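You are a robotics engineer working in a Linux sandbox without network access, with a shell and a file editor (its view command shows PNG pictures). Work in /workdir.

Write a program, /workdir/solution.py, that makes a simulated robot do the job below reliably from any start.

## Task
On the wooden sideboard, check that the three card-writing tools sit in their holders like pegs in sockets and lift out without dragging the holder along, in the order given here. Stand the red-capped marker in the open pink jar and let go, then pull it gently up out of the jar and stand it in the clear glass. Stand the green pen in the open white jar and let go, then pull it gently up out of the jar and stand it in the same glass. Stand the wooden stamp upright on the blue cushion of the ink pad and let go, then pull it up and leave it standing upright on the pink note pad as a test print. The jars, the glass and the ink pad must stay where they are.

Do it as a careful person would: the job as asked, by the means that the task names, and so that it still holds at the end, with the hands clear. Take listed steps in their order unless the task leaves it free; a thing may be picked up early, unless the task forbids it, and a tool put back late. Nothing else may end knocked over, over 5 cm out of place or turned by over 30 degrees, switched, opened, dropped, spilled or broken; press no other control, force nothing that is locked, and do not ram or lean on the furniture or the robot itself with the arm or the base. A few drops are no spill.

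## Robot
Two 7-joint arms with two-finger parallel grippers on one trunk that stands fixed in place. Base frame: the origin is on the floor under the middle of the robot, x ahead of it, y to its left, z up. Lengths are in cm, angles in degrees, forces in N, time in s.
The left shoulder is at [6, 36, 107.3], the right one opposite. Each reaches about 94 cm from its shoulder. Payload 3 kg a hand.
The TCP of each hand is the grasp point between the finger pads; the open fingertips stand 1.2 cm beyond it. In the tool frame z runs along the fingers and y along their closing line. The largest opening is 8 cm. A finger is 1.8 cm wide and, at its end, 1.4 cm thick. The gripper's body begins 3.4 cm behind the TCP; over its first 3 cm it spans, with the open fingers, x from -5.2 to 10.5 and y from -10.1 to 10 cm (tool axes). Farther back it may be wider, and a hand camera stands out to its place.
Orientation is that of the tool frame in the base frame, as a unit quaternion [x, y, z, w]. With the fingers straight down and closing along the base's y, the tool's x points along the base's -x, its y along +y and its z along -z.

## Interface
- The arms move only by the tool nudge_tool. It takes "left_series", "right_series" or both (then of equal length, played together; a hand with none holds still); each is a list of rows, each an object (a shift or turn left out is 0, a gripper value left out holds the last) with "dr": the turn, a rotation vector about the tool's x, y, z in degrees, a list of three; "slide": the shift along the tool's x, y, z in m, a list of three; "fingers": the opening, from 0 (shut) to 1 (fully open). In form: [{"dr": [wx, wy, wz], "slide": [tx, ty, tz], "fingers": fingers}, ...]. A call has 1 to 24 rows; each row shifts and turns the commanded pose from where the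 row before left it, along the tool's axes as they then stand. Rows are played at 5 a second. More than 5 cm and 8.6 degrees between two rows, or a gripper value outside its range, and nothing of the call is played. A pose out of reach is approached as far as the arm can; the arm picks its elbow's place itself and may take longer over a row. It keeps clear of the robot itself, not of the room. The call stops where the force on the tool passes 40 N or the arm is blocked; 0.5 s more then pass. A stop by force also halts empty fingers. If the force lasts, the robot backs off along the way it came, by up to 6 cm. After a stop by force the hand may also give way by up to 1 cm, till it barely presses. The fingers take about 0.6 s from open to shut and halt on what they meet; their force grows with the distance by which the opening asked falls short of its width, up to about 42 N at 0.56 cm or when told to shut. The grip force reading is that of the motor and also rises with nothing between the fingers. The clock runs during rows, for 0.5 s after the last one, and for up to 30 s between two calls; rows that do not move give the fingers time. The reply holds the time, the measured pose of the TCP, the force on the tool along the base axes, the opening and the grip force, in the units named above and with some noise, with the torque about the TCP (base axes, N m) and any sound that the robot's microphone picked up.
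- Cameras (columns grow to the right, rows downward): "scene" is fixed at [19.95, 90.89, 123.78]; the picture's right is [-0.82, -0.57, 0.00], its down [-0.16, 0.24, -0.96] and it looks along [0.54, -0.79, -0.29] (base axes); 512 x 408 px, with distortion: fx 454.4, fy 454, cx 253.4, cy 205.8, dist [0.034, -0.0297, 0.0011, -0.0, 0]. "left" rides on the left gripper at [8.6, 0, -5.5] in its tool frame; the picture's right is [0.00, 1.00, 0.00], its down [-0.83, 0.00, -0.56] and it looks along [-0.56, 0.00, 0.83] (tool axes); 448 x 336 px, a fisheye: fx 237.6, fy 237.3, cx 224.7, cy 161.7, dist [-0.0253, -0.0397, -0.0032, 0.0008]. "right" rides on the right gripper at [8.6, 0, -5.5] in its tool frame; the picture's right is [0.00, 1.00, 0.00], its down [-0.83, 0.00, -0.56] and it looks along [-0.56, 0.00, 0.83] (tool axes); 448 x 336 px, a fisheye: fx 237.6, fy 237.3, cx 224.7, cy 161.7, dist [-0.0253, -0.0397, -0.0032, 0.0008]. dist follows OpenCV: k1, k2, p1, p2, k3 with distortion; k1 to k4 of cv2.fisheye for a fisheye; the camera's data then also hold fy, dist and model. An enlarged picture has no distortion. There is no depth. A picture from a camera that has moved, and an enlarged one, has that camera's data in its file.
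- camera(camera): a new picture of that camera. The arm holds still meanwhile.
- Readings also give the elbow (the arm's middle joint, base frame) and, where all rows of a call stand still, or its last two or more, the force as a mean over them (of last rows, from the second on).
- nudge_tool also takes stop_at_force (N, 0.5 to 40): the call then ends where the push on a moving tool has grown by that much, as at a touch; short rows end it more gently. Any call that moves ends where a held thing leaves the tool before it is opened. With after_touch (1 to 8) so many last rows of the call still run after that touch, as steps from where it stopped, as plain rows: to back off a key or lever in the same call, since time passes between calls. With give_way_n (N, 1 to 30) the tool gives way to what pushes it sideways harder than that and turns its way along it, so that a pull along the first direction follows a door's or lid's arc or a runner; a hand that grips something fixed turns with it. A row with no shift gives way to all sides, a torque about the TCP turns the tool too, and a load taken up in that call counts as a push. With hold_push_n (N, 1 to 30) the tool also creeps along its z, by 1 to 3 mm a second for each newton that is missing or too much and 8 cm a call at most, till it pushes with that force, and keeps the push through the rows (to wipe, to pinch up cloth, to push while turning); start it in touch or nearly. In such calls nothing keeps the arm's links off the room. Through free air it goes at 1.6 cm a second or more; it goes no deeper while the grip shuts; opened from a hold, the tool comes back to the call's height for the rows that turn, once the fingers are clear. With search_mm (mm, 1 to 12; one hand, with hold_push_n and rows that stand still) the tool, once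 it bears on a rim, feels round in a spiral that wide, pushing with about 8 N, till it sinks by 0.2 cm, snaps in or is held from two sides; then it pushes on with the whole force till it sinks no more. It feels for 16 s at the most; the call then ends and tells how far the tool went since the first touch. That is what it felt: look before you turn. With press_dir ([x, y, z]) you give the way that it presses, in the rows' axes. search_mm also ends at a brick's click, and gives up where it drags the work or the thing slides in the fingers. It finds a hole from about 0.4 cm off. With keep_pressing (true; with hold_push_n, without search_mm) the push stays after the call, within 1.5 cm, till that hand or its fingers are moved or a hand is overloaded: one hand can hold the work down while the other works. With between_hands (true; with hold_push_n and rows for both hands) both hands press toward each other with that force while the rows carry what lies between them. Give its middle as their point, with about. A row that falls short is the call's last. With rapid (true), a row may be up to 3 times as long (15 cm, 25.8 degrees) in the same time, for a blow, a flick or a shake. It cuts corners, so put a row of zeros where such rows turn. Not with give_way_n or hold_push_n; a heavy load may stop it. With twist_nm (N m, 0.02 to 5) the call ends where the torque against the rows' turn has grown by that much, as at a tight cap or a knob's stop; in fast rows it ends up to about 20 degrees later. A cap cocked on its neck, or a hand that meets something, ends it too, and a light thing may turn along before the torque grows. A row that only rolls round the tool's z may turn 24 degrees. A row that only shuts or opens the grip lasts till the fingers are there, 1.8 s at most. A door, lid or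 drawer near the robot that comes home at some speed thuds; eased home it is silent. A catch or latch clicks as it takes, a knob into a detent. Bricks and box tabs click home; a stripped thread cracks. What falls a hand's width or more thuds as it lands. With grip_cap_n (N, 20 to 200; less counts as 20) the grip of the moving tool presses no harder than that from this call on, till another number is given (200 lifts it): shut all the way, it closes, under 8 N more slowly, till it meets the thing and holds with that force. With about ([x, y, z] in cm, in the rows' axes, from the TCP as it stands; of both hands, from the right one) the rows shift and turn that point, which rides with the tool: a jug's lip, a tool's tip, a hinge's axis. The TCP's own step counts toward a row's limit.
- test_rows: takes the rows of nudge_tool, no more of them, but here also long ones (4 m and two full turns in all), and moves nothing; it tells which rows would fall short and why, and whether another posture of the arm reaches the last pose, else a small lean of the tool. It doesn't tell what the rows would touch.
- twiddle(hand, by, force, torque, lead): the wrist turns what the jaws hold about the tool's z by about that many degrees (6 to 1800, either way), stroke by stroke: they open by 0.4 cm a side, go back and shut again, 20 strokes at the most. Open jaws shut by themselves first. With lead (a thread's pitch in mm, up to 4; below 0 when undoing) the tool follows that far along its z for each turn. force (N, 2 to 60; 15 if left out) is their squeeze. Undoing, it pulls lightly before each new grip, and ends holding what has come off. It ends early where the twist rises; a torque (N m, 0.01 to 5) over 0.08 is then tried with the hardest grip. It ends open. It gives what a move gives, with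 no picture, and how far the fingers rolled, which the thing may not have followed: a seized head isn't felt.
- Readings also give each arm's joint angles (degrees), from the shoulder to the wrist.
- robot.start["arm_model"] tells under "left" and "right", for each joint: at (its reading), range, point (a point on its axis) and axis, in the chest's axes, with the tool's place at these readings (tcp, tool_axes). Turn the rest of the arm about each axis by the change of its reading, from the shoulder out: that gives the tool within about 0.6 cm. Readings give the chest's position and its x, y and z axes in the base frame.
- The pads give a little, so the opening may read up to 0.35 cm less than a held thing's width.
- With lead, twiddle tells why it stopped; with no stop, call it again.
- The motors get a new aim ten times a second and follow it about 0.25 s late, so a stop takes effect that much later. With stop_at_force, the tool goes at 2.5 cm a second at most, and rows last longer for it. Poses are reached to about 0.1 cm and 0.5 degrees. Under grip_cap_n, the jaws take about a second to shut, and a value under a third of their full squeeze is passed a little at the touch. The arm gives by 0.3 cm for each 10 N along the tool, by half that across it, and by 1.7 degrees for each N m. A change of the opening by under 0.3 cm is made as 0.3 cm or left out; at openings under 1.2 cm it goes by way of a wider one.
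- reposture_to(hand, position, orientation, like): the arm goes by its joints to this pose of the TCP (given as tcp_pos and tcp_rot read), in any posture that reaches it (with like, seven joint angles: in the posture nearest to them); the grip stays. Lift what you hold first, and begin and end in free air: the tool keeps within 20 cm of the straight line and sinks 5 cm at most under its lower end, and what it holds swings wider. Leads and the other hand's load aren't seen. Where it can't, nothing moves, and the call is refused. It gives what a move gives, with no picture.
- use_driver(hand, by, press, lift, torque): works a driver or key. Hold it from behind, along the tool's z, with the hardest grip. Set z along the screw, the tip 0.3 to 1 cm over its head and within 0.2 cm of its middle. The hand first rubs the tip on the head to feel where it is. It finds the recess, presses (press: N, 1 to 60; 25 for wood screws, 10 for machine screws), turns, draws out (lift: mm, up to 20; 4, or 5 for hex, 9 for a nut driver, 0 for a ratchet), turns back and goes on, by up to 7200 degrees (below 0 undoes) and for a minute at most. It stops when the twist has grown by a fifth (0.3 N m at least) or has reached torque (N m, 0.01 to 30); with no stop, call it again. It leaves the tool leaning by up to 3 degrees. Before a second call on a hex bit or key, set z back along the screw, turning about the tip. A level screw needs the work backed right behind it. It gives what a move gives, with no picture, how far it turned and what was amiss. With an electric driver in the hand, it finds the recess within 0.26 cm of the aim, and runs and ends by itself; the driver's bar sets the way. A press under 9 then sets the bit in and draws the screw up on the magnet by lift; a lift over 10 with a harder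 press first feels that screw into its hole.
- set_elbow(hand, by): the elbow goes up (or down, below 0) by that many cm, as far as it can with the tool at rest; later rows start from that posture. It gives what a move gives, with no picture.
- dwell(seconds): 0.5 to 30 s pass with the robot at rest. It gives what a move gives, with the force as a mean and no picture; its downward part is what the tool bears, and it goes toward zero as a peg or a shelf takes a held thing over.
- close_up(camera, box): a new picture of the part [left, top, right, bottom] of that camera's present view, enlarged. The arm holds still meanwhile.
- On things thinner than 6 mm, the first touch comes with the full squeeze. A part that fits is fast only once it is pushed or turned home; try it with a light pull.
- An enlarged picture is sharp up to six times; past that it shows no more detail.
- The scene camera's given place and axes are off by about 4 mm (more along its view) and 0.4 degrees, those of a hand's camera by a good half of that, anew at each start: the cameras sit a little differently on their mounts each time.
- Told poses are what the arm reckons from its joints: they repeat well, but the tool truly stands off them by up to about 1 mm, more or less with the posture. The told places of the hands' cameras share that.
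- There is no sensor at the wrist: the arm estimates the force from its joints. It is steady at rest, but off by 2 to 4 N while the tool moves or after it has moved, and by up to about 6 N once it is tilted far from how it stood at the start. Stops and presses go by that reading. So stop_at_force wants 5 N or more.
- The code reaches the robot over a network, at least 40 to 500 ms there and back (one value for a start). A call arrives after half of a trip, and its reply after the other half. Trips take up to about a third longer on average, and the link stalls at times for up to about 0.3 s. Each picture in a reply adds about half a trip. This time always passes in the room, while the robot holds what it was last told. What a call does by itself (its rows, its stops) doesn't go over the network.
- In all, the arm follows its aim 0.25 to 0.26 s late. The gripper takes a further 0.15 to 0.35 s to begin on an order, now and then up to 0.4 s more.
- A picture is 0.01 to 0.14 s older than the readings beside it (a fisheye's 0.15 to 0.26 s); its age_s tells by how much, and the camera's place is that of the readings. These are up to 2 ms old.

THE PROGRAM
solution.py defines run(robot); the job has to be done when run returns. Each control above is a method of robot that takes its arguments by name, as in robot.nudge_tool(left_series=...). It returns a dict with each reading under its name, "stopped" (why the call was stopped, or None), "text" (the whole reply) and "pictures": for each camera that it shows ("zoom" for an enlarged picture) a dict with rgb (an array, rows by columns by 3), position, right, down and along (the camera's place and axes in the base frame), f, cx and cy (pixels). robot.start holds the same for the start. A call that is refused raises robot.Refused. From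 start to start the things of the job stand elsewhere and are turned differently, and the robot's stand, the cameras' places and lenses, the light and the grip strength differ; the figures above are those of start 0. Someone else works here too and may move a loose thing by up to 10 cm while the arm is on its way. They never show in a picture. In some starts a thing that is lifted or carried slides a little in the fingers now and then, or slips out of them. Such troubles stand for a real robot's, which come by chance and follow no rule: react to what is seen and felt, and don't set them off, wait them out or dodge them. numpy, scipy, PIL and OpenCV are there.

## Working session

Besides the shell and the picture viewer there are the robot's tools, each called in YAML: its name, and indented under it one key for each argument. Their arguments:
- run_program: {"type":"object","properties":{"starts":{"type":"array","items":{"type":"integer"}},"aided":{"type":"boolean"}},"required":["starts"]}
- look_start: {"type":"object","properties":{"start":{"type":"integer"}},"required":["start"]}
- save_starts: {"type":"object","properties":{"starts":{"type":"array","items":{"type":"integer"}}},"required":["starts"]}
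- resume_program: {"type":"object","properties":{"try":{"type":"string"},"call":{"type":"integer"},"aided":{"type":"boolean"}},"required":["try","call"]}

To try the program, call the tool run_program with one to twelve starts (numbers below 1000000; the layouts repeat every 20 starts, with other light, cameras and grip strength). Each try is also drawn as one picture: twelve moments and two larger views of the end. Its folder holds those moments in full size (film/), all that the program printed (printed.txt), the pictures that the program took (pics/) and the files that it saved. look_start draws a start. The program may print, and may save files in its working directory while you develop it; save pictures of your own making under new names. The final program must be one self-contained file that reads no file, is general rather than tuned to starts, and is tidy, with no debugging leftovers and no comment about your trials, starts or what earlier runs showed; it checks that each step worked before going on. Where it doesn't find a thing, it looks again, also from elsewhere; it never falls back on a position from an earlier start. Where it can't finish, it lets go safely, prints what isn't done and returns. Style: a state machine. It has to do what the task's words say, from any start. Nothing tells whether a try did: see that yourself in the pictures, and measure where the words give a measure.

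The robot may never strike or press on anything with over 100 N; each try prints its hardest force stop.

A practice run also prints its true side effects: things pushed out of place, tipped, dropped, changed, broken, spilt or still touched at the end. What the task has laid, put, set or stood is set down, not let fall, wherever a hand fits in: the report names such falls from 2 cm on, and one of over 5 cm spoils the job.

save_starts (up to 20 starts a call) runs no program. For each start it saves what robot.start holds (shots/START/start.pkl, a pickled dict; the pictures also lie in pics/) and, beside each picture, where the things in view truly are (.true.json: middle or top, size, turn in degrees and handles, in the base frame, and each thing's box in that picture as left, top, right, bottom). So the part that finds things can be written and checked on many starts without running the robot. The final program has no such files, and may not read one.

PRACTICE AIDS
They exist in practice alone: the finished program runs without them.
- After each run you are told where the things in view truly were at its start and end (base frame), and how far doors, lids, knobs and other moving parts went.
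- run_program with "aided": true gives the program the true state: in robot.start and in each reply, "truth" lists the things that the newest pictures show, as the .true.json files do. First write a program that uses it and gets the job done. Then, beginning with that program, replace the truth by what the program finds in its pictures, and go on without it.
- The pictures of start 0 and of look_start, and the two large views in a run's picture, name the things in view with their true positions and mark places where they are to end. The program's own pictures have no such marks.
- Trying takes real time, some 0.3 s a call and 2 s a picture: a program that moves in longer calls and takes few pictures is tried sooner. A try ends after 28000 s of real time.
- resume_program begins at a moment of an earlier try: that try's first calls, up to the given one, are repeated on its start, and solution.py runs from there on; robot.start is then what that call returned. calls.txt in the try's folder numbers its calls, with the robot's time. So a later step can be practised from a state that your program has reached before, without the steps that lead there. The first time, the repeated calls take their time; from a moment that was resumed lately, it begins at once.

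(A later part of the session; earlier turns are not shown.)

```bash
cd /workdir; cat src/5_*
```

```text
# ---------------------------------------------------------------------------------- planning

STICKS = ("marker", "pen")
TOOLS = STICKS + ("stamp",)
JARS = ("pink jar", "white jar")
CUPS = JARS + ("glass",)
PADS = ("ink pad", "note pad")
TIGHTEST = 0.35      # the least room that a plan may leave
ARM_MARGIN = 1.5     # more room for the arm's links, since it picks its elbow's place itself
SKIM = 0.12          # the fingertips' height over the top when they take something flat
STAND_OFF = 8.0      # from where the open hand comes in, and how far it backs off
OVER_RIM = 2.5       # how high a foot is held over a holder before it goes in
PLAY = 1.6           # between a tool and each open finger
BITE = 0.85          # how much narrower than a tool the fingers are told to close
GRIP_ANGLES = (-90, -75, -60, -45, -30, 0, 25, 45, 52, 60, 70, 80, 90)
ROLLS = np.arange(0, 360, 15)


@dataclass
class Handle:
    """A part by which a tool can be pinched. The fingers close across the z of one of its frames."""
    width: float
    frames: np.ndarray
    costs: tuple
    depth: float = -PAD      # how far past it the TCP reaches

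    def opening(self, play=PLAY):
        return min(8.0, self.width + 2 * play)


SHAFT = pose(np.outer((4.5, 3.3, 5.3, 2.0, 0.5), Z)), (0, 0.6, 0.5, 1.25, 2)
HANDLES = {
    "marker": [Handle(1.8, *SHAFT)],
    "pen": [Handle(1.0, *SHAFT)],
    "stamp": [Handle(2.84, pose([Z * 6.0]), (0,), depth=0.3), Handle(1.6, pose([Z * 3.55]), (2,)),
              Handle(1.95, pose([[-2.2, 0, 1.05], [2.2, 0, 1.05]]) @ turn(X, 90), (3, 3))],
}


@dataclass
class World:
    """Where everything is believed to be."""
    board: Sideboard
    poses: dict = field(default_factory=dict)
    inside: dict = field(default_factory=dict)      # the holder that each tool stands in or on
    clutter: tuple = ()                             # spots of the top that aren't known to be bare

    def without(self, name):
        return World(self.board, {n: p for n, p in self.poses.items() if n != name}, clutter=self.clutter)

    def guests(self, holder):
        return [name for name, where in self.inside.items() if holder and where == holder]

    def level(self, points):
        """The height of the top, or of the pad on it, under each point."""
        heights = np.zeros(points.shape[:-1])
        for name in set(PADS) & set(self.poses):
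            local = carry(inverse(self.poses[name]), points)
            for centre, half in MODELS[name].boxes:
                over = (np.abs(local - centre) < half)[..., :2].all(-1)
                heights[over] = min(2 * half[2], MODELS[name].floor)
        return self.board.height + heights

    def gap(self, balls, skip=(), top=True):
        """The least distance of each set of balls from the wall, the sideboard and the things."""
        centres, radii = balls[..., :3], balls[..., 3]
        x, _, z = np.moveaxis(self.board.local(centres), -1, 0)
        gaps = self.board.WALL - x - radii
        if top:
            gaps = np.minimum(gaps, z - radii)
        for name, where in self.poses.items():
            if name not in skip:
                near = norm(centres - origin(where)) - radii < 18
                distance = MODELS[name].distance(carry(inverse(where), centres[near])) - radii[near]
                gaps[near] = np.minimum(gaps[near], distance)
        return gaps.min(-1)

    def hand_gap(self, tools, opening, skip=()):
        """As gap, for the hand. Its fingers may come down to the top."""
        balls = carry_balls(tools, hand_balls(opening))
        fingers = balls.shape[-2] - len(PALM)
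        return np.minimum(self.gap(balls[..., :fingers, :], skip, top=False), self.gap(balls[..., fingers:, :], skip))

    def sunk(self, tools, opening):
        """How far the poses have to rise for the fingertips to clear the top."""
        lowest = carry(tools, FINGERTIPS * [1, opening / 2 + 1.4, 1])[..., 2].min(-1)
        return np.maximum(self.board.height + SKIM - lowest, 0)


def eased(arm, tools, height):
    """The poses moved away from a shoulder that they are too near to, as they rise by this height."""
    outward = (origin(tools) - arm.shoulder) * [1, 1, 0]
    return shifted(tools, unit(outward) * ramp(-norm(outward), -44, -30)[..., None] * max(height - 2.5, 0))


def backed_off(arm, tools, distance):
    return eased(arm, shifted(tools, distance * unit(0.7 * Z - axis_of(tools))), distance)


def rate(arm, world, tracks, gaps, opening):
    """The cost of each track of tool poses, and the joint angles along it. Its first pose is the crucial one."""
    costs, joints = np.full(len(tracks), np.inf), np.zeros(tracks.shape[:2] + (7,))
    wrists = origin(tracks) - 21 * axis_of(tracks)
    live = np.flatnonzero((gaps > TIGHTEST) & (norm(wrists - arm.shoulder).max(1) < 81))
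    for k in range(tracks.shape[1]):
        if len(live):
            gaps[live] = np.minimum(gaps[live], world.hand_gap(tracks[live, k], opening))
            live = live[gaps[live] > TIGHTEST]
    for k in range(tracks.shape[1]):
        if len(live):
            goals = tracks[live, k]
            joints[live, k], met = arm.follow(goals, joints[live, 0], 8) if k else arm.solve(goals)
            gaps[live] = np.minimum(gaps[live], world.gap(arm.balls(joints[live, k])) - ARM_MARGIN)
            live = live[met & (gaps[live] > TIGHTEST)]
    sweep = np.abs(joints[live] - joints[live, :1]).max((1, 2))
    costs[live] = (3 * ramp(-gaps[live], -2.5, 0) ** 2 + 2 * ramp(-arm.slack(joints[live]).min(1), -25, 0) ** 2
                   + 2 * ramp(sweep, 25, 70))
    return costs, joints


def foot_of(name, where):
    """The lower end of a tool's axis."""
    model = MODELS[name]
    return origin(where) + model.bottom * axis_of(where) * np.where(axis_of(where)[..., 2:] < 0, -1, 1)


def standing(name, foot, toward):
    """The pose of a stick with this foot whose axis runs through the other point."""
    direction = unit(toward - foot)
    return aimed(foot - MODELS[name].bottom * direction, direction)


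def ways_out(world, name, where, holder):
    """The rigid motions that take a tool from where it is into free air.

    A stick in a cup is first swung about its foot to the middle of the mouth, so that it comes out freely.
    """
    if holder not in CUPS:
        return pose(np.outer([1.5, 5, 9], Z))
    mouth = origin(world.poses[holder]) + Z * MODELS[holder].top
    foot = foot_of(name, where)
    old, new = unit(origin(where) - foot), unit(mouth - foot)
    swing = pose(foot + 0.3 * Z, rotation(np.degrees(np.cross(old, new)))) @ pose(-foot)
    return pose(np.array([0 * Z, (mouth - foot) * 0.6, mouth - foot + OVER_RIM * Z])) @ swing


@dataclass
class Grip:
    """How a tool is held."""
    arm: Arm
    name: str
    handle: Handle
    flipped: bool           # a stick is to stand on its z end
    hand: np.ndarray        # the hand in the frame of the tool as that is to stand

    def balls(self):
        """The tool's balls in the hand's frame."""
        return carry_balls(inverse(self.hand), MODELS[self.name].balls())

    def pose(self, hand):
        """The tool's pose with the hand at this one."""
        return hand @ inverse(self.hand) @ turn(Y, 180 * self.flipped)


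@dataclass
class Pick:
    grip: Grip
    cost: float
    opening: float
    track: np.ndarray       # the hand at the grip, at the stand-off, nearly there, and on its way out
    joints: np.ndarray


def picks(arm, world, name, handle, aside=0.0, askew=0.0, play=PLAY):
    """The ways for this arm to take the tool by the handle.

    Where a lying stick is hemmed in, the hand may come down aside of it or askew: the fingers draw it in line.
    """
    where, holder = world.poses[name], world.inside.get(name)
    slope = axis_of(where)[2]
    lying = abs(slope) < 0.1
    flips = [False] if name not in STICKS else [False, True] if abs(slope) < 0.4 else [slope < 0]
    places = np.arange(len(handle.frames))[:None if lying else 2]
    if name in STICKS:
        flip, place, angle, roll = grid(flips, places, GRIP_ANGLES, ROLLS[::6] if lying else ROLLS)
    else:
        flip, place, angle, roll = grid(flips, places, GRIP_ANGLES if play == PLAY else ROLLS - 180, ROLLS)
    upright = where @ turn(Y, 180 * flip)
    pinch = origin(upright @ handle.frames[place])
    upright = pose(pinch + aside * np.cross(Z, axis_of(where))) @ turn(Z, askew) @ pose(-pinch) @ upright
    opening = handle.opening(abs(aside) + play)
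    tools = upright @ handle.frames[place] @ turn(Z, roll) @ turn(Y, 180 - angle) @ pose(handle.depth * Z)
    rise = world.sunk(tools, opening)
    tools = shifted(tools, np.outer(rise, Z))
    hands = inverse(upright) @ tools
    way_out = [way @ tools if holder in CUPS else eased(arm, way @ tools, way[2, 3])
               for way in ways_out(world, name, where, holder)]
    tracks = np.stack([tools, backed_off(arm, tools, STAND_OFF), backed_off(arm, tools, 2.5)] + way_out, 1)
    others = world.without(name)
    gaps = MODELS[name].gap(carry_balls(hands, PALM)) + 1
    gaps[(rise > 0.95) | (MODELS[name].gap(carry_balls(hands, hand_balls(handle.opening(0.6)))) < 0.4)] = 0
    if aside or askew:
        gaps = np.minimum(gaps, 3 * others.gap(carry_balls(upright, MODELS[name].balls()), top=False))
        gaps[world.board.inset(origin(upright)) < 2] = 0
    costs, joints = rate(arm, others, tracks, gaps, opening)
    costs += np.take(handle.costs, place) + 1.5 * ramp(np.abs(tools[:, 2, 1]), 0.1, 0.8)
    costs += 0.3 * np.abs(angle) / 90 + 0.8 * ramp(np.abs(angle), 60, 90) + 0.3 * rise
    costs += 1.5 * ramp(-angle, 0, 30)      # the hand's camera would see the tool end-on
    costs += 0.8 * (flip != (name == "pen")) + 0.6 * abs(aside) + abs(askew) / 14 + (PLAY - play)
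    order = [i for i in np.argsort(-costs) if np.isfinite(costs[i])]
    if name in STICKS:      # a round thing needs only the best roll of each grip
        order = {(flip[i], place[i], angle[i]): i for i in order}.values()
    return [Pick(Grip(arm, name, handle, bool(flip[i]), hands[i]), costs[i], opening, tracks[i], joints[i])
            for i in order]


@dataclass
class Seats:
    """Poses in which a tool could be let go, the poses to come down from, and their costs."""
    holder: str
    poses: np.ndarray
    hovers: np.ndarray
    costs: np.ndarray


def cup_seats(world, arms, name, holder):
    """Seats for a stick in a cup: leaning a little, clear of a stick that is there already."""
    cup, base = MODELS[holder], origin(world.poses[holder])
    floor_room, mouth_room = cup.bore - MODELS[name].radius, cup.mouth - MODELS[name].radius
    guests = [guest for guest in world.guests(holder) if guest != name]
    bearings = np.arange(0, 360, 30)
    if guests:
        low, high = grid(bearings, bearings)
        feet, mouths = 0.72 * floor_room * compass(low), 0.55 * mouth_room * compass(high)
    else:
        feet, mouths = -0.55 * floor_room * compass(bearings), 0.2 * mouth_room * compass(bearings)
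    feet, mouths = base + feet + Z * cup.floor, base + mouths + Z * cup.top
    poses = standing(name, feet, mouths)
    hovers = shifted(poses, mouths + OVER_RIM * Z - feet)
    if guests:
        path = np.stack([shifted(poses, f * (origin(hovers) - origin(poses))) for f in (0, 0.3, 0.6)], 1)
        only = World(world.board, {n: world.poses[n] for n in guests})
        costs = -3 * only.gap(carry_balls(path, MODELS[name].balls()), top=False).min(1)
        best = np.argsort(costs)[:12]
        poses, hovers, costs = poses[best], hovers[best], costs[best] - costs.min()
    else:
        rests = standing(name, base - floor_room * compass(bearings) + Z * cup.floor,
                         base + mouth_room * compass(bearings) + Z * cup.top)
        tops = origin(rests) + 5 * axis_of(rests)
        reach = np.min([norm(tops - arm.shoulder) for arm in arms], 0)
        room = world.gap(np.hstack([tops - 4 * Z, np.zeros((len(tops), 1))])[:, None], (name, holder), top=False)
        costs = 2 * ramp(-room, -10, -2) + (holder != "glass") * 5 * ramp(reach, 82, 96)
    rolls = turn(Z, ROLLS)
    return Seats(holder, (poses[:, None] @ rolls).reshape(-1, 4, 4), (hovers[:, None] @ rolls).reshape(-1, 4, 4),
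                 np.repeat(costs, len(ROLLS)))


def pad_seats(world, holder):
    """Seats for the stamp on a pad, with its whole foot on the cushion or the paper."""
    half_turns = np.arange(0, 360, 180 if holder == "ink pad" else 90)
    along, yaw, half = grid((-0.8, 0, 0.8) if holder == "ink pad" else (0,), (-14, -7, 0, 7, 14), half_turns)
    poses = world.poses[holder] @ pose(np.outer(along, X) + Z * MODELS[holder].floor) @ turn(Z, yaw + half)
    return Seats(holder, poses, shifted(poses, 3.5 * Z), (yaw / 11) ** 2 + np.abs(along))


def free_room(world, spots):
    """How far these spots on the top are from all things and from its edges."""
    room = np.minimum(world.gap(np.hstack([spots, 0 * spots[:, :1]])[:, None], top=False), world.board.inset(spots) + 1)
    return np.minimum(room, norm(spots[:, None] - np.reshape(world.clutter, (-1, 3))).min(1, initial=np.inf) + 3)


def spare_seats(world, arms, name, goal):
    """Seats on the bare top from which a tool can be taken anew, in a better way, to the goal."""
    spots, target = world.board.spots(4.0), world.poses[goal]
    shoulder = min((arm.shoulder for arm in arms), key=lambda s: norm(s - origin(target)))
    room = free_room(world.without(name), spots)
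    costs = 4 * ramp(-room, -13, -5) + 3 * ramp(world.board.local(spots)[:, 0], -24, -8)
    costs += (np.abs(norm(spots - shoulder) - 64) + norm(spots - origin(target))) / 15
    best = np.array([i for i in np.argsort(costs) if room[i] > 5][:12], int)
    restings = MODELS[name].restings
    if name not in STICKS:
        upright = turn(Z, bearing_of(target[:3, 0]) - bearing_of(origin(target) - shoulder))
        restings = [upright] + [lying @ turn(Z, roll) for lying in restings[1:] for roll in (0, 180)]
    index, swing, manner = grid(best, np.arange(0, 360, 20), np.arange(len(restings)))
    poses = pose(spots[index]) @ turn(Z, bearing_of(spots[index] - shoulder) + swing) @ np.array(restings)[manner]
    askance = np.abs(np.sin(np.radians(swing)))
    costs = costs[index] + np.where(manner > 0, 9 + np.cos(np.radians(swing)), 0) + 2 * askance
    return Seats(None, poses, shifted(poses, 7 * Z), costs + RANDOM.random(len(costs)))      # a new try ends elsewhere


@dataclass
class Place:
    cost: float
    seat: np.ndarray        # the thing when it is let go
    hover: np.ndarray       # the thing before it comes down
    joints: np.ndarray      # the arm at that time


def best_place(world, grip, seats):
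    """The best way to bring a tool, held with this grip, into one of the seats; None if there is none."""
    arm, name, hand, opening = grip.arm, grip.name, grip.hand, grip.handle.opening()
    poses, hovers, costs = seats.poses, seats.hovers, seats.costs
    if seats.holder is None and name in STICKS:      # roll it so that the fingers close level
        roll = turn(Z, -np.degrees(np.arctan2(-hand[0, 1], hand[1, 1])) + np.array([0, 180]))[:, None]
        poses, hovers, costs = (poses @ roll).reshape(-1, 4, 4), (hovers @ roll).reshape(-1, 4, 4), np.tile(costs, 2)
    if not len(poses):
        return None
    rise = world.sunk(poses @ hand, opening)
    poses = shifted(poses, np.outer(rise, Z))
    things = np.stack([poses, hovers, shifted(poses, (origin(hovers) - origin(poses)) / 2)], 1)
    tools = things @ hand
    tracks = np.concatenate([tools, np.stack([backed_off(arm, tools[:, 0], d) for d in (3, STAND_OFF)], 1)], 1)
    others = world.without(name)
    skip = [seats.holder] + world.guests(seats.holder)
    gaps = others.gap(carry_balls(things, MODELS[name].balls()), skip, top=False).min(1)
    rated, joints = rate(arm, others, tracks, np.where(rise < (0.8 if seats.holder else 1.5), gaps, 0), opening)
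    lean = unit(axis_of(poses) * [1, 1, 0])
    onto_palm = ramp(-(lean * axis_of(tools[:, 0])).sum(1), 0, 0.7) * (seats.holder in CUPS)
    costs = costs + rated + rise + 0.5 * onto_palm
    best = costs.argmin()
    return Place(costs[best], poses[best], hovers[best], joints[best, 1]) if np.isfinite(costs[best]) else None


def best_pick(arms, world, name, seats, extra_cost):
    """The pick that is cheapest together with the placing that it allows; None if there is none."""
    best, least, placings = None, np.inf, {}
    handles, slope = HANDLES[name], axis_of(world.poses[name])[2]
    if name in STICKS:
        cramped = itertools.product(handles, (-2, -1, 0, 1, 2), (-24, -12, 0, 12, 24), (0.9,)) if abs(slope) < 0.1 else ()
    else:
        cramped = itertools.product(handles if slope < 0.9 else handles[:1], (0,), (0,), (1.1, 0.6))
    for manners in ([(handles[0],)], list(cramped)):
        if least < 4.5:
            break
        options = [pick for arm in arms for manner in manners for pick in picks(arm, world, name, *manner)]
        for pick in sorted(options, key=lambda pick: pick.cost + extra_cost(pick))[:250]:
            cost = pick.cost + extra_cost(pick)
            if cost + seats.costs.min(initial=np.inf) + 0.15 >= least:
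                break
            key = pick.grip.arm.name, (pick.grip.hand.round(1) + 0.0).tobytes()
            if key not in placings:
                placings[key] = best_place(world, pick.grip, seats)
            if placings[key] and cost + placings[key].cost < least:
                best, least = pick, cost + placings[key].cost
    return best


def body_balls(arm, joints, opening, load):
    hand = hand_balls(opening) if load is None else np.vstack([hand_balls(opening), load])
    return np.concatenate([arm.balls(joints), carry_balls(arm.chain(joints)[0], hand)], -2)


def room_for(arm, world, joints, opening, load, rival):
    """The room that the postures leave to the world and to the balls of the other arm."""
    balls = body_balls(arm, joints, opening, load)
    coarse = np.concatenate([balls[..., :12:2, :], carry_balls(arm.chain(joints)[0], HAND_ROUGHLY)], -2)
    between = norm(coarse[..., :, None, :3] - rival[:, :3]) - coarse[..., 3:] - rival[:, 3]
    return np.minimum(world.gap(balls), between.min((-1, -2)))


def route(arm, world, start, end, opening, load, rival):
    """Postures from start to end, with free straight ways between them; None if there are none."""
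    fractions = np.linspace(0, 1, 26)[:, None]
    bump = np.minimum(1, 5 * np.minimum(fractions, 1 - fractions))
    ends = room_for(arm, world, np.array([start, end]), opening, load, rival)
    wanted = np.minimum(np.minimum(ends[0] + 12 * fractions[:, 0], ends[1] + 12 * (1 - fractions[:, 0])), 4)
    for count, scatter in ((1, 0), (60, 7), (200, 16)):
        detours = RANDOM.normal(0, scatter, (count, 1, 7)) * [1, 1, 0.7, 1.3, 1, 1.3, 1]
        detours[..., 1] -= scatter * 1.3
        paths = np.clip(start + fractions * (end - start) + bump * detours, arm.low + 1, arm.high - 1)
        room = room_for(arm, world, paths, opening, load, rival)
        costs = 3 * np.maximum(wanted - room, 0).max(1) + norm(detours[:, 0]) / 40
        if load is not None:
            tools = origin(arm.chain(paths)[0])
            inset = world.board.inset(tools)
            costs += 0.15 * np.maximum(np.minimum(inset[0, [0, -1]].min(), 6) - inset, 0).max(1)
        costs[room.min(1) < min(ends.min() - 0.3, 1.0)] = np.inf
        best = costs.argmin()
        if costs[best] < (0.6, 2.0, np.inf)[(scatter > 0) + (scatter > 10)]:
            return list(paths[best, [5, 20]]) * (scatter > 0) + [end]
    return None


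def viewpoints(arm, world, target, skip, joints, load, rival, slant, nearest, earlier):
    """Postures from which the arm's camera looks at the target point, best first.

    slant and nearest are the preferred angle from the vertical and distance; earlier holds places of the
    camera to keep away from.
    """
    sideways = (0,) if load is None else (-24, 24)
    bearing, zenith, farther, pitch, yaw = grid(np.arange(0, 360, 20), (15, 30, 45, 58), (0, 7), (0, 18), sideways)
    sight = turn(Z, bearing) @ turn(Y, 180 - zenith)
    eyes = target - (nearest + farther[:, None]) * axis_of(sight)
    tools = pose(eyes) @ sight @ turn(Y, -pitch) @ turn(X, yaw) @ inverse(CAMERA)
    line = eyes[:, None] + np.linspace(0.3, 1, 12)[:, None] * (target - eyes)[:, None]
    hidden = world.gap(np.concatenate([line, np.zeros(line.shape[:2] + (1,))], -1), skip, top=False)
    postures, met = arm.solve(tools)
    room = room_for(arm, world, postures, 8.0, load, rival)
    costs = (np.abs(zenith - slant) / 20 + farther / 14 + pitch / 60 + 2 * ramp(-hidden, -3, 0)
             + norm(postures - joints) / 150 + ramp(-arm.slack(postures), -20, 0) + ramp(-room, -6, -2))
    for eye in earlier:
        costs += 5 * ramp(unit(eyes - target) @ unit(eye - target), np.cos(np.radians(60)), np.cos(np.radians(15)))
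    return [postures[i] for i in np.argsort(costs) if met[i] and room[i] > 2][:5]


def rest_posture(arm, board, eye):
    """A posture that is out of the other arm's way and out of the view of the camera at this place."""
    side, outward = np.sign(arm.shoulder[1]), np.array([65, 80, 52, 95])
    postures = np.tile([0.0, -35, 0, 135, 0, 80, 0], (len(outward), 1))
    postures[:, 0] = side * (max(side * board.bearing, -20) + outward) * np.sign(arm.axes[0, 2])
    sight = np.linspace(eye, board.spots(10).mean(0) + 30 * board.frame[:3, 1], 20)
    balls = body_balls(arm, postures, 8.0, None)
    room = (norm(balls[:, :, None, :3] - sight) - balls[..., 3:]).min((1, 2))
    return postures[np.minimum(room, 14).argmax()]
```

```bash
cd /workdir; cat src/7_* src/8_*
```

```text
# --------------------------------------------------------------------------------- the robot

class Setback(Exception):
    """A move didn't go as planned."""


class Refusal(Setback):
    """The robot wouldn't make a move."""


class Missing(Setback):
    """A thing is nowhere to be seen."""

    def __init__(self, name):
        super().__init__(f"the {name} is nowhere to be seen")
        self.name = name


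class Rig:
    """Moves the arms and takes pictures, and keeps the latest readings."""

    def __init__(self, robot):
        self.robot = robot
        self.readings = dict(robot.start)
        self.arms = [Arm(name, robot.start) for name in ("left", "right")]
        self.active = None
        self.load = None         # the Grip on the tool that is in a hand
        self.camera_errors = dict.fromkeys(robot.start["pictures"], np.zeros(3))
        for arm in self.arms:
            view = self.view(robot.start["pictures"], arm.name)
            self.camera_errors[arm.name] = mount_error(view, self.tool(arm), self.opening(arm))

    def call(self, control, **arguments):
        try:
            reply = getattr(self.robot, control)(**arguments)
        except self.robot.Refused as refusal:
            raise Refusal(f"{control} was refused: {refusal}") from refusal
        self.readings.update(reply)
        return reply

    def tool(self, arm):
        turned = Rotation.from_quat(self.readings[f"{arm.name}_tcp_rot"]).as_matrix()
        return pose(self.readings[f"{arm.name}_tcp_pos"], turned)

    def joints(self, arm):
        return np.array(self.readings[f"{arm.name}_joint angles"], float)

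    def opening(self, arm):
        return self.readings[f"{arm.name}_grip_width"]

    def other(self, arm):
        return self.arms[arm is self.arms[0]]

    def balls(self, arm):
        return np.vstack([arm.balls(self.joints(arm)), carry_balls(self.tool(arm), hand_balls(self.opening(arm)))])

    def rival(self, arm):
        """Balls that roughly fill out the other arm."""
        other = self.other(arm)
        return np.vstack([other.balls(self.joints(other)), carry_balls(self.tool(other), HAND_ROUGHLY)])

    def view(self, pictures, camera):
        mounts = {arm.name: self.tool(arm) for arm in self.arms}
        correction = mounts.get(camera, pose())[:3, :3] @ self.camera_errors[camera]
        return View(pictures[camera], np.vstack([self.balls(arm) for arm in self.arms]), correction)

    def photo(self, camera):
        return self.view(self.call("camera", camera=camera)["pictures"], camera)

    def glide(self, arm, goals, pace=1.5, guard=None):
        """Moves the hand along straight lines, by pace in each row. Returns why it stopped short, or None."""
        poses = [self.tool(arm)]
        for goal in goals:
            distance, angle = apart(poses[-1], goal)
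            count = int(np.ceil(max(distance / pace, angle / min(6, 4 * pace), 0.5)))
            poses += list(blend(poses[-1], goal, np.arange(1, count + 1) / count))
        steps = inverse(np.array(poses[:-1])) @ np.array(poses[1:])
        rows = [{"slide": (origin(step) / 100).tolist(), "dr": rotation_vector(step[:3, :3]).tolist()} for step in steps]
        for first in range(0, len(rows), 24):
            options = {f"{arm.name}_series": rows[first:first + 24], **({"stop_at_force": guard} if guard else {})}
            stopped = self.call("nudge_tool", **options)["stopped"]
            if stopped:
                return stopped
        return None

    def reach(self, arm, goals, pace=1.5, guard=None):
        """As glide, but the hand has to arrive."""
        stopped = self.glide(arm, goals, pace, guard)
        if not stopped and apart(self.tool(arm), goals[-1])[0] > 0.2:
            stopped = self.glide(arm, goals[-1:], pace, guard)
        distance, angle = apart(self.tool(arm), goals[-1])
        if stopped or distance > 0.5 or angle > 2.5:
            raise Setback(f"the {arm.name} hand ended {distance:.1f} cm and {angle:.0f} degrees short ({stopped})")

    def swing(self, arm, postures):
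        """Moves the arm by its joints through the postures; where that is refused, by rows along the same way."""
        for goal in postures:
            start = self.joints(arm)
            count = int(np.ceil((np.abs(goal - start) / [50, 40, 50, 50, 60, 60, 110]).max()))
            for joints in np.linspace(start, goal, count + 1)[1:]:
                way = arm.chain(np.linspace(self.joints(arm), joints, 5)[1:])[0]
                turned = Rotation.from_matrix(way[-1, :3, :3]).as_quat()
                try:
                    stopped = self.call("reposture_to", hand=arm.name, position=origin(way[-1]).tolist(),
                                        orientation=turned.tolist(), like=joints.tolist())["stopped"]
                except Refusal:
                    stopped = self.glide(arm, way, 2.0)
                if stopped:
                    raise Setback(f"the {arm.name} arm was stopped on its way ({stopped})")

    def load_balls(self, arm):
        return self.load.balls() if self.load and self.load.arm is arm else None

    def travel(self, arm, world, postures):
        """Takes the arm to the first of the postures that it has a free way to."""
        for posture in postures:
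            way = route(arm, world, self.joints(arm), posture, self.opening(arm), self.load_balls(arm), self.rival(arm))
            if way:
                return self.swing(arm, way)
        raise Setback(f"the {arm.name} arm has no free way")

    def park(self, arm, world):
        posture = rest_posture(arm, world.board, np.array(self.robot.start["pictures"]["scene"]["position"]))
        if np.abs(posture - self.joints(arm)).max() > 10:
            self.travel(arm, world, [posture])

    def take_turn(self, arm, world):
        """Makes room for this arm to work."""
        if self.active is not arm:
            self.park(self.other(arm), world)
            self.active = arm

    def set_fingers(self, arm, opening, rows=4):
        self.call("nudge_tool", **{f"{arm.name}_series": [{"fingers": min(1.0, opening / 8)}] * rows})

    def holds(self, grip):
        """Whether the fingers have stopped on something as thick as the grip's handle."""
        return abs(self.opening(grip.arm) - grip.handle.width) < 0.45


class Lookout:
    """Keeps the world up to date with the cameras."""

    def __init__(self, rig):
        self.rig = rig
        views = [rig.view(rig.robot.start["pictures"], camera) for camera in ("scene", "left", "right")]
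        self.world = World(find_sideboard(views))
        self.first_views = [view.classify(self.world.board.spots(2.0)) for view in views]
        self.blur = {}          # grows with how far off, and how flat, the view was that each pose comes from
        self.proof = {}         # the close views of the things whose pose is sure
        self.doubted = {}       # where a tool wasn't confirmed; if it is measured there again, that holds

    def note(self, name, sighting, blur=np.inf):
        """Takes the sighting for the thing's pose. What stands in or on it has moved along."""
        world = self.world
        shift = origin(sighting.pose) - origin(world.poses.get(name, sighting.pose))
        if norm(shift) > 1.2:
            self.proof.pop(name, None)
            for guest in world.guests(name):
                world.poses[guest] = shifted(world.poses[guest], shift)
                self.proof.pop(guest, None)
        world.poses[name], world.inside[name], self.blur[name] = sighting.pose, sighting.holder, blur

    def forget(self, name):
        for record in (self.world.poses, self.world.inside, self.proof):
            record.pop(name, None)

    def survey(self):
        """Finds all things roughly, and the cups, which the arms have to keep clear of, exactly."""
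        for name in CUPS + PADS + TOOLS:
            sighting = best_sighting(self.first_views, self.world, name)
            if sighting.score > FAINT:
                self.note(name, sighting)
        for name in CUPS:
            self.find(name)
        self.tell_jars_apart()
        spots = self.world.board.spots(2.0)
        self.world.clutter = spots[np.max([view.colour_at("bare", spots)[0] for view in self.first_views], 0) < 0.3]
        self.rig.camera_errors["scene"] = aim_error(self.first_views[0], {cup: self.world.poses[cup] for cup in CUPS})

    def tell_jars_apart(self):
        pink, white = (redness(self.proof[jar], self.world.poses[jar]) for jar in JARS)
        if pink < white:
            for record in (self.world.poses, self.blur, self.proof):
                record[JARS[0]], record[JARS[1]] = record[JARS[1]], record[JARS[0]]

    def picture(self, camera):
        return self.rig.photo(camera).classify(self.world.board.spots(2.0))

    def past_load(self, view):
        load = self.rig.load
        return view.behind(carry_balls(self.rig.tool(load.arm), load.balls())) if load else view

    def follow(self, view, names):
        """Sharpens the poses of the things that the view shows, and notes those that were moved."""
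        world = self.world
        for name in [name for name in CUPS + PADS + TOOLS if name in names and name in world.poses]:
            where, holder = world.poses[name], world.inside[name]
            views = unhidden([self.past_load(view)], world, name)
            offset = view.eye - origin(where)
            blur = max(norm(offset), 22) ** 2 / max(offset[2], 1)
            here = before = graded(views, world, name, where, holder)
            plain = here.seen > 0.6 and norm(offset) / view.picture["f"] < 0.27 and unit(offset)[2] > 0.25
            if not plain or at_rest(world, name, where, holder) is None:
                continue
            as_good = blur < 1.5 * self.blur[name]
            if here.score < CLEAR or as_good:
                here = refined(views, world, name, where, holder, 0.4)
            if here.score < CLEAR:
                there = best_sighting(views, world, name)
                if there.score > max(CLEAR + 0.1, here.score + 0.3):
                    self.proof.pop(name, None)
                    self.note(name, there)
            elif here.score > CLEAR + 0.15 and (blur < self.blur[name] or as_good and here.score > before.score + 0.25):
                self.note(name, here, blur)

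    def confirm(self, name, view):
        """Whether this closer view still shows the tool where it was; its pose is then corrected."""
        world = self.world
        if name not in self.proof:
            return False
        where, holder, views = world.poses[name], world.inside[name], unhidden([view], world, name)
        earlier = self.proof[name] if at_rest(world, name, where, holder) is None else []
        here = refined(views + earlier, world, name, where, holder, 0.4)
        alone = graded(views, world, name, here.pose, holder)
        if alone.score > 0.5 and apart(here.pose, where)[1] < 10:
            self.note(name, here, 20)
        elif alone.seen > 0.4 and norm(origin(where) - self.doubted.get(name, np.inf)) > 1.0:
            self.doubted[name] = origin(where)
            del self.proof[name]
        return name in self.proof

    def watch(self, names, in_free_air=True):
        """Sees whether these things are still in their places, and how the tool lies in the fingers."""
        rig, load = self.rig, self.rig.load
        views = [self.picture(load.arm.name), self.picture("scene")]
        if not rig.holds(load):
            raise Setback(f"the {load.name} slipped out")
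        if in_free_air:
            load.hand = in_hand(views, load, rig.tool(load.arm))
        for view in views:
            self.follow(view, names)

    def look_at(self, point, name, slant, nearest, earlier):
        """A picture of this point from a good side, away from the earlier views."""
        rig, world = self.rig, self.world
        arms = sorted(rig.arms, key=lambda arm: norm(arm.shoulder - point) - 14 * (arm is rig.active))
        skip = [name, world.inside.get(name)] + world.guests(name)
        for arm in [rig.load.arm] if rig.load else arms:
            rig.take_turn(arm, world)
            postures = viewpoints(arm, world, point, skip, rig.joints(arm), rig.load_balls(arm), rig.rival(arm),
                                  slant, nearest, [view.eye for view in earlier])
            if postures:
                rig.travel(arm, world, postures)
                view = self.picture(arm.name)
                self.follow(view, set(world.poses) - {name})
                return self.past_load(view)
        raise Setback(f"no camera can be brought near the {name}")

    def measure(self, name):
        """Looks at the thing from close by till its pose is sure. False if it isn't about there."""
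        world, views, misses = self.world, [], 0
        while len(views) < 4 and misses < 2:
            where = world.poses[name]
            standing_up = world.inside[name] in CUPS
            point = origin(where) + 3 * Z * (standing_up or name in CUPS + ("stamp",))
            slant = 50 if standing_up else 38 if name in CUPS + ("stamp",) else 15
            views.append(self.look_at(point, name, slant, 24, views))
            latest = unhidden(views[-2:], world, name)
            sighting = best_sighting(latest, world, name)
            if sighting.score < FAINT:
                misses += 1
                continue
            self.note(name, sighting)
            level = at_rest(world, name, sighting.pose, sighting.holder) is not None
            enough = len(views) > 1 or (level and sighting.score > (0.85 if name == "stamp" else CLEAR))
            if enough and sighting.score > CLEAR - 0.06 * (len(views) - 1) and apart(sighting.pose, where)[0] < 6:
                self.note(name, refined(latest, world, name, sighting.pose, sighting.holder, 0.3), 34)
                self.proof[name] = latest
                return True
        return False

    def find(self, name):
        """Makes sure of the thing's pose. Where it isn't at its last place, looks all over the sideboard."""
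        world, decoys = self.world, []
        if name in world.poses and self.measure(name):
            return
        last = origin(world.poses.get(name, world.board.frame))
        stations = carry(world.board.frame, np.array(
            [[-22, y, 0] for y in np.arange(world.board.ends[1] - 14, -50, -26)]))
        views = []
        for station in 2 * sorted(stations, key=lambda station: norm(station - last)):
            self.forget(name)
            views.append(self.look_at(station, name, 20, 40, views[-len(stations):][:1] * (len(views) >= len(stations))))
            sighting = best_sighting([views[-1], self.past_load(self.picture("scene"))], world, name, decoys)
            if sighting.score > FAINT:
                self.note(name, sighting)
                if self.measure(name):
                    return
                decoys.append(origin(sighting.pose))
        self.forget(name)
        raise Missing(name)
```

```bash
cd /workdir; cat src/9_*; cat dev/hook.py
```

```text
# ----------------------------------------------------------------------------------- the job

STEPS = (("marker", "pink jar"), ("marker", "glass"), ("pen", "white jar"), ("pen", "glass"),
         ("stamp", "ink pad"), ("stamp", "note pad"))
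HOMES = dict(STEPS)      # where each tool ends
PATIENCE = 30            # how often one step may be begun or planned anew
TOUCH = 5.0              # N: the push that tells that a tool has come down,
GENTLE = 7.0             # and the most that the hand may meet on its way in or out


class State(enum.Enum):
    """Each state is handled by the method of Job with its name, which returns the next state."""
    SURVEY = "survey"
    CHOOSE = "choose"
    APPROACH = "approach"
    GRASP = "grasp"
    LIFT = "lift"
    CARRY = "carry"
    SET_DOWN = "set_down"
    LET_GO = "let_go"
    CHECK = "check"
    RECOVER = "recover"
    REVIEW = "review"
    ABANDON = "abandon"
    FINISH = "finish"
    DONE = "done"


class Job:
    def __init__(self, robot):
        self.rig = Rig(robot)
        self.lookout = Lookout(self.rig)
        self.world = self.lookout.world
        self.done, self.given_up = set(), set()
        self.effort = collections.Counter()
        self.step = STEPS[0]
        self.reviewed = False
        self.pick = self.place = self.seats = None
        self.failed_picks = []

    def run(self):
        state = State.SURVEY
        while state is not State.DONE:
            try:
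                state = getattr(self, state.value)()
            except Setback as setback:
                print(f"{state.value}: {setback}")
                state = self.after(state, setback)

    def after(self, state, setback):
        self.effort[self.step] += 3
        if isinstance(setback, Missing):
            self.given_up |= {tool for tool, holder in STEPS if setback.name in (tool, holder)}
        if self.effort[self.step] <= 2 * PATIENCE and state is not State.FINISH:
            return State.RECOVER
        return {State.ABANDON: State.FINISH, State.FINISH: State.DONE}.get(state, State.ABANDON)

    def open_steps(self):
        return [step for step in STEPS if step not in self.done]

    def seats_in(self, tool, holder):
        return cup_seats(self.world, self.rig.arms, tool, holder) if holder in CUPS else pad_seats(self.world, holder)

    def survey(self):
        self.lookout.survey()
        return State.CHOOSE

    def choose(self):
        """Takes the next open step, looks at its holder and its tool, and plans the pick."""
        rig, world = self.rig, self.world
        if self.effort[self.step] > PATIENCE:
            self.given_up.add(self.step[0])
        steps = [step for step in self.open_steps() if step[0] not in self.given_up]
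        if not steps:
            return State.FINISH if self.reviewed else State.REVIEW
        if self.step != steps[0]:
            self.step, self.failed_picks = steps[0], []
            self.lookout.proof.pop(self.step[1], None)
        self.effort[self.step] += 1
        tool, holder = self.step
        for name in (holder, tool):
            if name not in self.lookout.proof:
                self.lookout.find(name)

        def extra_cost(pick):
            failures = sum(apart(pick.track[0], failed)[1] < 20 for failed in self.failed_picks)
            return 0.5 * (pick.grip.arm is not rig.active) + 1.5 * failures

        self.pick = (best_pick(rig.arms, world, tool, self.seats_in(tool, holder), extra_cost)
                     or best_pick(rig.arms, world, tool, spare_seats(world, rig.arms, tool, holder), extra_cost))
        if self.pick is None:
            raise Setback(f"there is no way to take the {tool}")
        return State.APPROACH

    def approach(self):
        """Brings the open hand before the tool and takes a last look."""
        rig, world, pick = self.rig, self.world, self.pick
        arm, tool = pick.grip.arm, pick.grip.name
        rig.take_turn(arm, world)
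        rig.set_fingers(arm, pick.opening)
        planned = world.poses[tool]
        rig.travel(arm, world, [pick.joints[1]])
        view = self.lookout.picture(arm.name)
        self.lookout.follow(view, set(world.poses) - {tool})
        if not self.lookout.confirm(tool, view):
            print(f"The {tool} isn't where it was.")
            return State.CHOOSE
        correction = world.poses[tool] @ inverse(planned)
        pick.track = correction @ pick.track
        pick.track[0] = shifted(pick.track[0], Z * world.sunk(pick.track[0], pick.opening))
        if world.hand_gap(pick.track[[0, 2]], pick.opening, [tool]).min() < TIGHTEST / 2:
            return State.CHOOSE
        return State.GRASP

    def grasp(self):
        rig, pick = self.rig, self.pick
        arm, tool = pick.grip.arm, pick.grip.name
        self.failed_picks.append(pick.track[0])
        rig.reach(arm, pick.track[1:3], 1.0, GENTLE)
        if rig.glide(arm, pick.track[:1], 0.3, GENTLE):
            if apart(rig.tool(arm), pick.track[0])[0] > 0.4:
                raise Setback(f"the hand met something on its way to the {tool}")
            rig.glide(arm, [shifted(rig.tool(arm), SKIM * Z)])
        rig.set_fingers(arm, pick.grip.handle.width - BITE, 6)
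        if not rig.holds(pick.grip):
            raise Setback(f"the fingers closed to {rig.opening(arm):.1f} cm, which isn't the {tool}")
        rig.load = pick.grip
        self.lookout.forget(tool)
        return State.LIFT

    def lift(self):
        """Pulls the tool gently up into free air."""
        self.rig.reach(self.rig.load.arm, self.pick.track[3:], 0.5, GENTLE)
        self.failed_picks.pop()
        self.lookout.watch(MODELS)
        return State.CARRY

    def carry(self):
        """Brings the tool over its holder, and again if the holder has moved or the tool has slid."""
        rig, world, load = self.rig, self.world, self.rig.load
        tool, holder = self.step
        self.effort[self.step] += 1
        self.place = None
        if self.effort[self.step] <= PATIENCE and tool not in self.given_up:
            if holder not in self.lookout.proof:
                self.lookout.find(holder)
            self.seats = self.seats_in(tool, holder)
            self.place = best_place(world, load, self.seats)
        if self.place is None:
            self.seats = spare_seats(world, rig.arms, tool, holder)
            self.place = best_place(world, load, self.seats)
        if self.place is None:
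            raise Setback(f"there is no place for the {tool}")
        rig.travel(load.arm, world, [self.place.joints])
        hand, base = load.hand, origin(world.poses[holder])
        self.lookout.watch(MODELS)
        if holder not in self.lookout.proof or apart(inverse(load.hand), inverse(hand))[0] > 1.0:
            return State.CARRY
        shift = origin(world.poses[holder]) - base
        self.place.seat, self.place.hover = shifted(self.place.seat, shift), shifted(self.place.hover, shift)
        return State.SET_DOWN

    def set_down(self):
        """Lowers the tool till it bears on the floor of its holder."""
        rig, load, place = self.rig, self.rig.load, self.place
        tool, holder = self.step[0], self.seats.holder
        seat, hover = place.seat @ load.hand, place.hover @ load.hand
        down = unit(origin(seat) - origin(hover))
        rig.reach(load.arm, [hover], 1.0, GENTLE)
        touched = rig.glide(load.arm, [shifted(seat, -0.8 * down)], 0.5, GENTLE)
        touched = touched or rig.glide(load.arm, [shifted(seat, 1.6 * down)], 0.1, TOUCH)
        short = (origin(seat) - origin(rig.tool(load.arm))) @ down
        self.lookout.watch([holder], in_free_air=False)
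        if not touched or short > (1.5 if holder in CUPS else 0.9) or (holder and holder not in self.lookout.proof):
            rig.reach(load.arm, [hover], 0.5, GENTLE)
            raise Setback(f"the {tool} didn't come to rest where it should")
        rig.glide(load.arm, [shifted(rig.tool(load.arm), -0.1 * down)])
        return State.LET_GO

    def let_go(self):
        rig, load = self.rig, self.rig.load
        hand = rig.tool(load.arm)
        rig.set_fingers(load.arm, load.handle.opening(), 8)
        rig.load = None
        self.lookout.note(load.name, Sighting(load.pose(hand), self.seats.holder))
        rig.reach(load.arm, [backed_off(load.arm, hand, distance) for distance in (3, STAND_OFF)], 0.6, GENTLE)
        return State.CHECK

    def check(self):
        """The step is done if the tool is seen to stand in its holder by itself."""
        tool, holder = self.step
        self.lookout.find(tool)
        if self.world.inside[tool] == holder:
            self.done.add(self.step)
            print(f"The {tool} stands {'in' if holder in CUPS else 'on'} the {holder}.")
        return State.CHOOSE

    def recover(self):
        """Gets the hand into free air after a setback, and has things looked at anew."""
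        rig, load, arm = self.rig, self.rig.load, self.rig.active
        for name in self.step:
            self.lookout.proof.pop(name, None)
        if arm is None:
            return State.SURVEY
        hand = rig.tool(arm)
        if load and rig.holds(load):
            lowest = (carry_balls(hand, load.balls())[:, 2] - self.world.board.height).min()
            rig.glide(arm, [eased(arm, shifted(hand, Z * max(12 - lowest, 0.5)), 12 - lowest)], 0.5, 2 * GENTLE)
            self.lookout.watch(MODELS)
            return State.CARRY
        if load:
            rig.load = None
            under = origin(load.pose(hand)) * [1, 1, 0] + Z * self.world.board.height
            self.lookout.note(load.name, Sighting(pose(under) @ MODELS[load.name].restings[0]))
        if self.pick and rig.opening(arm) < self.pick.grip.handle.opening(0.5):
            rig.set_fingers(arm, min(self.pick.opening, self.pick.grip.handle.opening(1.0)))
        if self.world.hand_gap(hand, rig.opening(arm)) < 3:
            rig.glide(arm, [backed_off(arm, hand, STAND_OFF)], 0.6, 2 * GENTLE)
        return State.CHOOSE

    def review(self):
        """Looks once more that the tools put away earlier are still in their places."""
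        self.reviewed = True
        for tool in STICKS:
            if (tool, HOMES[tool]) in self.done:
                self.lookout.find(tool)
                if self.world.inside[tool] != HOMES[tool]:
                    self.done.remove((tool, HOMES[tool]))
        return State.CHOOSE

    def abandon(self):
        """Lowers what a hand still holds onto the nearest free part of the top, and lets it go."""
        rig, world, load = self.rig, self.world, self.rig.load
        if load:
            hand = rig.tool(load.arm)
            spots = world.board.spots(2.0)
            ways = spots - origin(load.pose(hand))
            way = ways[np.argmin(norm(ways) + 10 * np.maximum(10 - free_room(world, spots), 0))]
            rig.glide(load.arm, [shifted(hand, way * [1, 1, 0])], 1.0, GENTLE)
            rig.glide(load.arm, [shifted(rig.tool(load.arm), way * Z)], 0.3, TOUCH)
            rig.set_fingers(load.arm, load.handle.opening(), 8)
            rig.load = None
            rig.glide(load.arm, [backed_off(load.arm, rig.tool(load.arm), STAND_OFF)], 0.6, GENTLE)
        return State.FINISH

    def finish(self):
        for tool, holder in self.open_steps():
            print(f"Not done: the {tool} into or onto the {holder}.")
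        for arm in self.rig.arms:
            self.rig.park(arm, self.world)
        return State.DONE


def run(robot):
    Job(robot).run()


# ======================= development hook (aided runs) =======================
import pickle, time, traceback
NAMES={'marker pen':'marker','pen':'pen','empty salts jar':'pink jar','empty lotion jar':'white jar','water glass':'glass','rubber stamp':'stamp','sticky notes':'note pad','ink pad':'ink pad'}
_LOG=open('log.txt','w'); _REC=[]; _T={}; _J=[None]
def L(*a):
    j=_J[0]; print('%6.1f c%-3d'%(j.rig.readings['clock'] if j else 0,len(_REC)-1),*a,file=_LOG,flush=True)
def _truth(r):
    for t in r.get('truth') or []:
        n=NAMES.get(t['name'])
        if n and (n!='ink pad' or 'top' in t):
            old=_T.get(n); _T[n]=t
            j=_J[0]
            if old and j and not (j.rig.load and j.rig.load.name==n):
                d=norm(_c(old)-_c(t))
                if d>0.25: L('   TRUTH',n,'moved %.1f'%d,_c(old),'->',_c(t),'yaw',old['yaw'],t['yaw'],'tilt',t.get('tilt'))
def _c(t): return np.array(t.get('centre',t.get('top')),float)
def _err(n,P):
    t=_T.get(n)
    if not t: return ''
    c=origin(P) if n!='stamp' else carry(P,np.array([[0,0,3.85]]))[0]
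    e=c-_c(t)
    if n not in TOOLS: e[2]=0
    s='err %s'%np.round(e,1)
    if n in STICKS: s+=' yaw %d/%d slope %d/%d'%(bearing_of(axis_of(P)),t['yaw'],np.degrees(np.arcsin(axis_of(P)[2])),t['tilt'])
    elif n not in CUPS:
        sym={'stamp':180,'note pad':90}.get(n,360); s+=' dyaw %d'%((bearing_of(P[:3,0])-t['yaw']+sym/2)%sym-sym/2)
        if n=='stamp': s+=' tilt %d/%d'%(np.degrees(np.arccos(min(1,axis_of(P)[2]))),t['tilt'])
    return s
class _Proxy:
    def __init__(s,robot):
        s.robot=robot; s.start=robot.start; s.Refused=robot.Refused; s.rec('start',{},robot.start)
    def rec(s,name,args,r):
        r2={k:v for k,v in r.items() if k!='text'}
        if name not in('camera','start'): r2.pop('pictures',None)
        j=_J[0]
        _REC.append((name,args,r2,None if not j else dict(poses=dict(j.world.poses),inside=dict(j.world.inside),load=j.rig.load and (j.rig.load.arm.name,j.rig.load.name,j.rig.load.hand,j.rig.load.flipped))))
        _truth(r)
        if r.get('stopped'): L('   stopped:',r['stopped'][:150])
        if 'sound' in r.get('text','') or 'heard' in r.get('text',''): L('   TEXT',[l for l in r['text'].split('\n') if 'sound' in l or 'heard' in l])
    def __getattr__(s,name):
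        def f(**a):
            try: r=getattr(s.robot,name)(**a)
            except s.Refused as e:
                L('   REFUSED',name,e,{k:np.round(v,1).tolist() for k,v in a.items() if k in('position','like')},[_J[0].rig.joints(x).tolist() for x in _J[0].rig.arms if x.name==a.get('hand')]); raise
            s.rec(name,a,r); return r
        return f
def _wrap(cls,name,after=None,before=None):
    f=getattr(cls,name)
    def g(self,*a,**k):
        if before: before(self,*a,**k)
        r=f(self,*a,**k)
        if after: after(self,r,*a,**k)
        return r
    setattr(cls,name,g)
def _gd(g):
    f=g[:3,:3].T@-Z
    return 's%.1f b%d'%(g[2,3],round(np.degrees(np.arctan2(f[0],f[2]))))
for _s in State:
    if _s is not State.DONE: _wrap(Job,_s.value,before=lambda j,_s=_s:L(_s.name,j.step,'cpu %.0f'%time.process_time()))
_wrap(Job,'after',before=lambda j,st,sb:L('!!! SETBACK',st.name,sb))
_wrap(Job,'choose',after=lambda j,r:r is State.APPROACH and L('   pick',j.pick.grip.arm.name,_gd(j.pick.grip.hand),'w %.1f cost %.1f open %.1f flip %d'%(j.pick.grip.handle.width,j.pick.cost,j.pick.opening,j.pick.grip.flipped)))
_wrap(Job,'grasp',after=lambda j,r:L('   width',j.rig.opening(j.rig.load.arm),'force',j.rig.readings[j.rig.load.arm.name+'_gripper_force'],'plan',_err(j.step[0],j.rig.load.pose(j.rig.tool(j.rig.load.arm)))))
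_wrap(Job,'carry',after=lambda j,r:L('   place %.1f'%j.place.cost,j.seats.holder,r.name))
_wrap(Job,'set_down',after=lambda j,r:L('   seated',_err(j.step[0],j.rig.load.pose(j.rig.tool(j.rig.load.arm))),'vs seat',np.round(origin(j.rig.tool(j.rig.load.arm))-origin(j.place.seat@j.rig.load.hand),1),_T.get(j.step[0],{}).get('foot_top_z')))
_wrap(Lookout,'note',before=lambda l,n,s,blur=np.inf:L('     note',n,'in',s.holder,'score %.2f seen %.1f blur %.0f'%(s.score,s.seen,blur),_err(n,s.pose)))
_wrap(Lookout,'measure',after=lambda l,r,n:L('    measured',n,r))
_wrap(Lookout,'tell_jars_apart',before=lambda l:L('    redness',[round(float(redness(l.proof[j],l.world.poses[j])),2) for j in JARS]))
_in_hand=in_hand
def in_hand(views,load,hand):
    g=_in_hand(views,load,hand)
    L('    in hand w',_J[0].rig.opening(load.arm),_gd(load.hand),_err(load.name,load.pose(hand))[:24],'kept' if g is load.hand else '| NEW '+_gd(g)+' '+_err(load.name,Grip(load.arm,load.name,load.handle,load.flipped,g).pose(hand))[:24])
    return g
def run(robot):
    t=time.time()
    try:
        j=Job(_Proxy(robot)); _J[0]=j; j.run()
    except Exception:
        L(traceback.format_exc()); raise
    finally:
        L('END real %.0f cpu %.0f'%(time.time()-t,time.process_time())); pickle.dump(_REC,open('rec.pkl','wb'))
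```

```bash
cd /workdir; cat dev/rec.py dev/sub.py; ls runs | tail -30; df -h . | tail -1; awk 'length>120{print FILENAME": "FNR": "length}' src/*.py
```

```text
from lib import *
def load_rec(run): return pickle.load(open(f'/workdir/runs/{run}/rec.pkl','rb'))
class Replay:
    def __init__(s,run):
        s.rec=load_rec(run); s.start=s.rec[0][2]
        class R: pass
        r=R(); r.start=s.start; r.Refused=Exception
        s.rig=Rig(r)
        s.board=find_sideboard([s.rig.view(s.start['pictures'],c) for c,p in s.start['pictures'].items()])
    def at(s,k):
        for i in range(k+1): s.rig.readings.update(s.rec[i][2])
    def view(s,k):
        s.at(k); name,a,r,b=s.rec[k]; c=a['camera']
        return s.rig.view(r['pictures'],c).classify(s.board.spots(2.0))
    def world(s,k):
        b=s.rec[k][3]; return World(s.board,dict(b['poses']),dict(b['inside']))
    def load(s,k):
        l=s.rec[k][3]['load']
        return l and Grip([a for a in s.rig.arms if a.name==l[0]][0],l[1],HANDLES[l[1]][0],l[3],l[2])
    def truth(s,k):
        T={}
        for i in range(k+1):
            for t in s.rec[i][2].get('truth') or []:
                n=truth.NAMES.get(t['name'])
                if n and (n!='ink pad' or 'top' in t): T[n]=t
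        return T
    def cams(s,hand=True): return [k for k,x in enumerate(s.rec) if x[0]=='camera' and (x[1]['camera']!='scene')==hand]
def full_pose(n,t,H=82.0):
    if n in STICKS:
        d=compass(t['yaw'])*np.cos(np.radians(t['tilt']))+Z*np.sin(np.radians(t['tilt']))
        return aimed(np.array(t['centre'],float),d)
    return true_pose(n,t,H)
def outline_px(view,outline,P): return view.project(view.trace(outline,P[None])[0][0])
def crop(view,centre,half,items,size=400,img=None):
    c=view.project(np.array(centre,float)); k=size/(2*half)
    M=np.array([[k,0,size/2-k*c[0]],[0,k,size/2-k*c[1]]])
    im=cv2.warpAffine(np.ascontiguousarray((view.rgb if img is None else img).astype(np.uint8)[...,::-1]),M,(size,size),flags=cv2.INTER_CUBIC)
    for outline,P,col in items:
        for p in outline_px(view,outline,P):
            q=M@np.r_[p,1]; cv2.circle(im,(int(round(q[0])),int(round(q[1]))),1,col,-1)
    return im
def sheet(ims,cols,out):
    while len(ims)%cols: ims.append(np.zeros_like(ims[0]))
    cv2.imwrite(out,np.vstack([np.hstack(ims[i:i+cols]) for i in range(0,len(ims),cols)]))
def sub(p,pairs):
    p='/workdir/'+p; s=open(p).read()
    for a,b in pairs:
        if isinstance(a,tuple):
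            i=s.index(a[0]); j=s.index(a[1],i) if a[1] else len(s); s=s[:i]+b+s[j:]
        else:
            assert s.count(a)==1,(p,a,s.count(a)); s=s.replace(a,b)
    open(p,'w').write(s)
008_start4
008_start5
008_start6
009_start1
009_start10
009_start11
009_start12
009_start13
009_start14
009_start15
009_start5
009_start6
009_start7
009_start8
009_start9
010_start13
011_start5
012_start5
013_start10
013_start12
013_start13
013_start16
013_start17
013_start18
013_start19
013_start20
013_start22
013_start23
013_start24
013_start5
/dev/vda        252G  3.7G   78G   5% /
src/4_vision.py: 109: 125
src/4_vision.py: 190: 121
src/5_planning.py: 329: 122
src/6_finding.py: 22: 124
src/6_finding.py: 74: 127
src/7_rig.py: 78: 121
src/8_lookout.py: 154: 121
```

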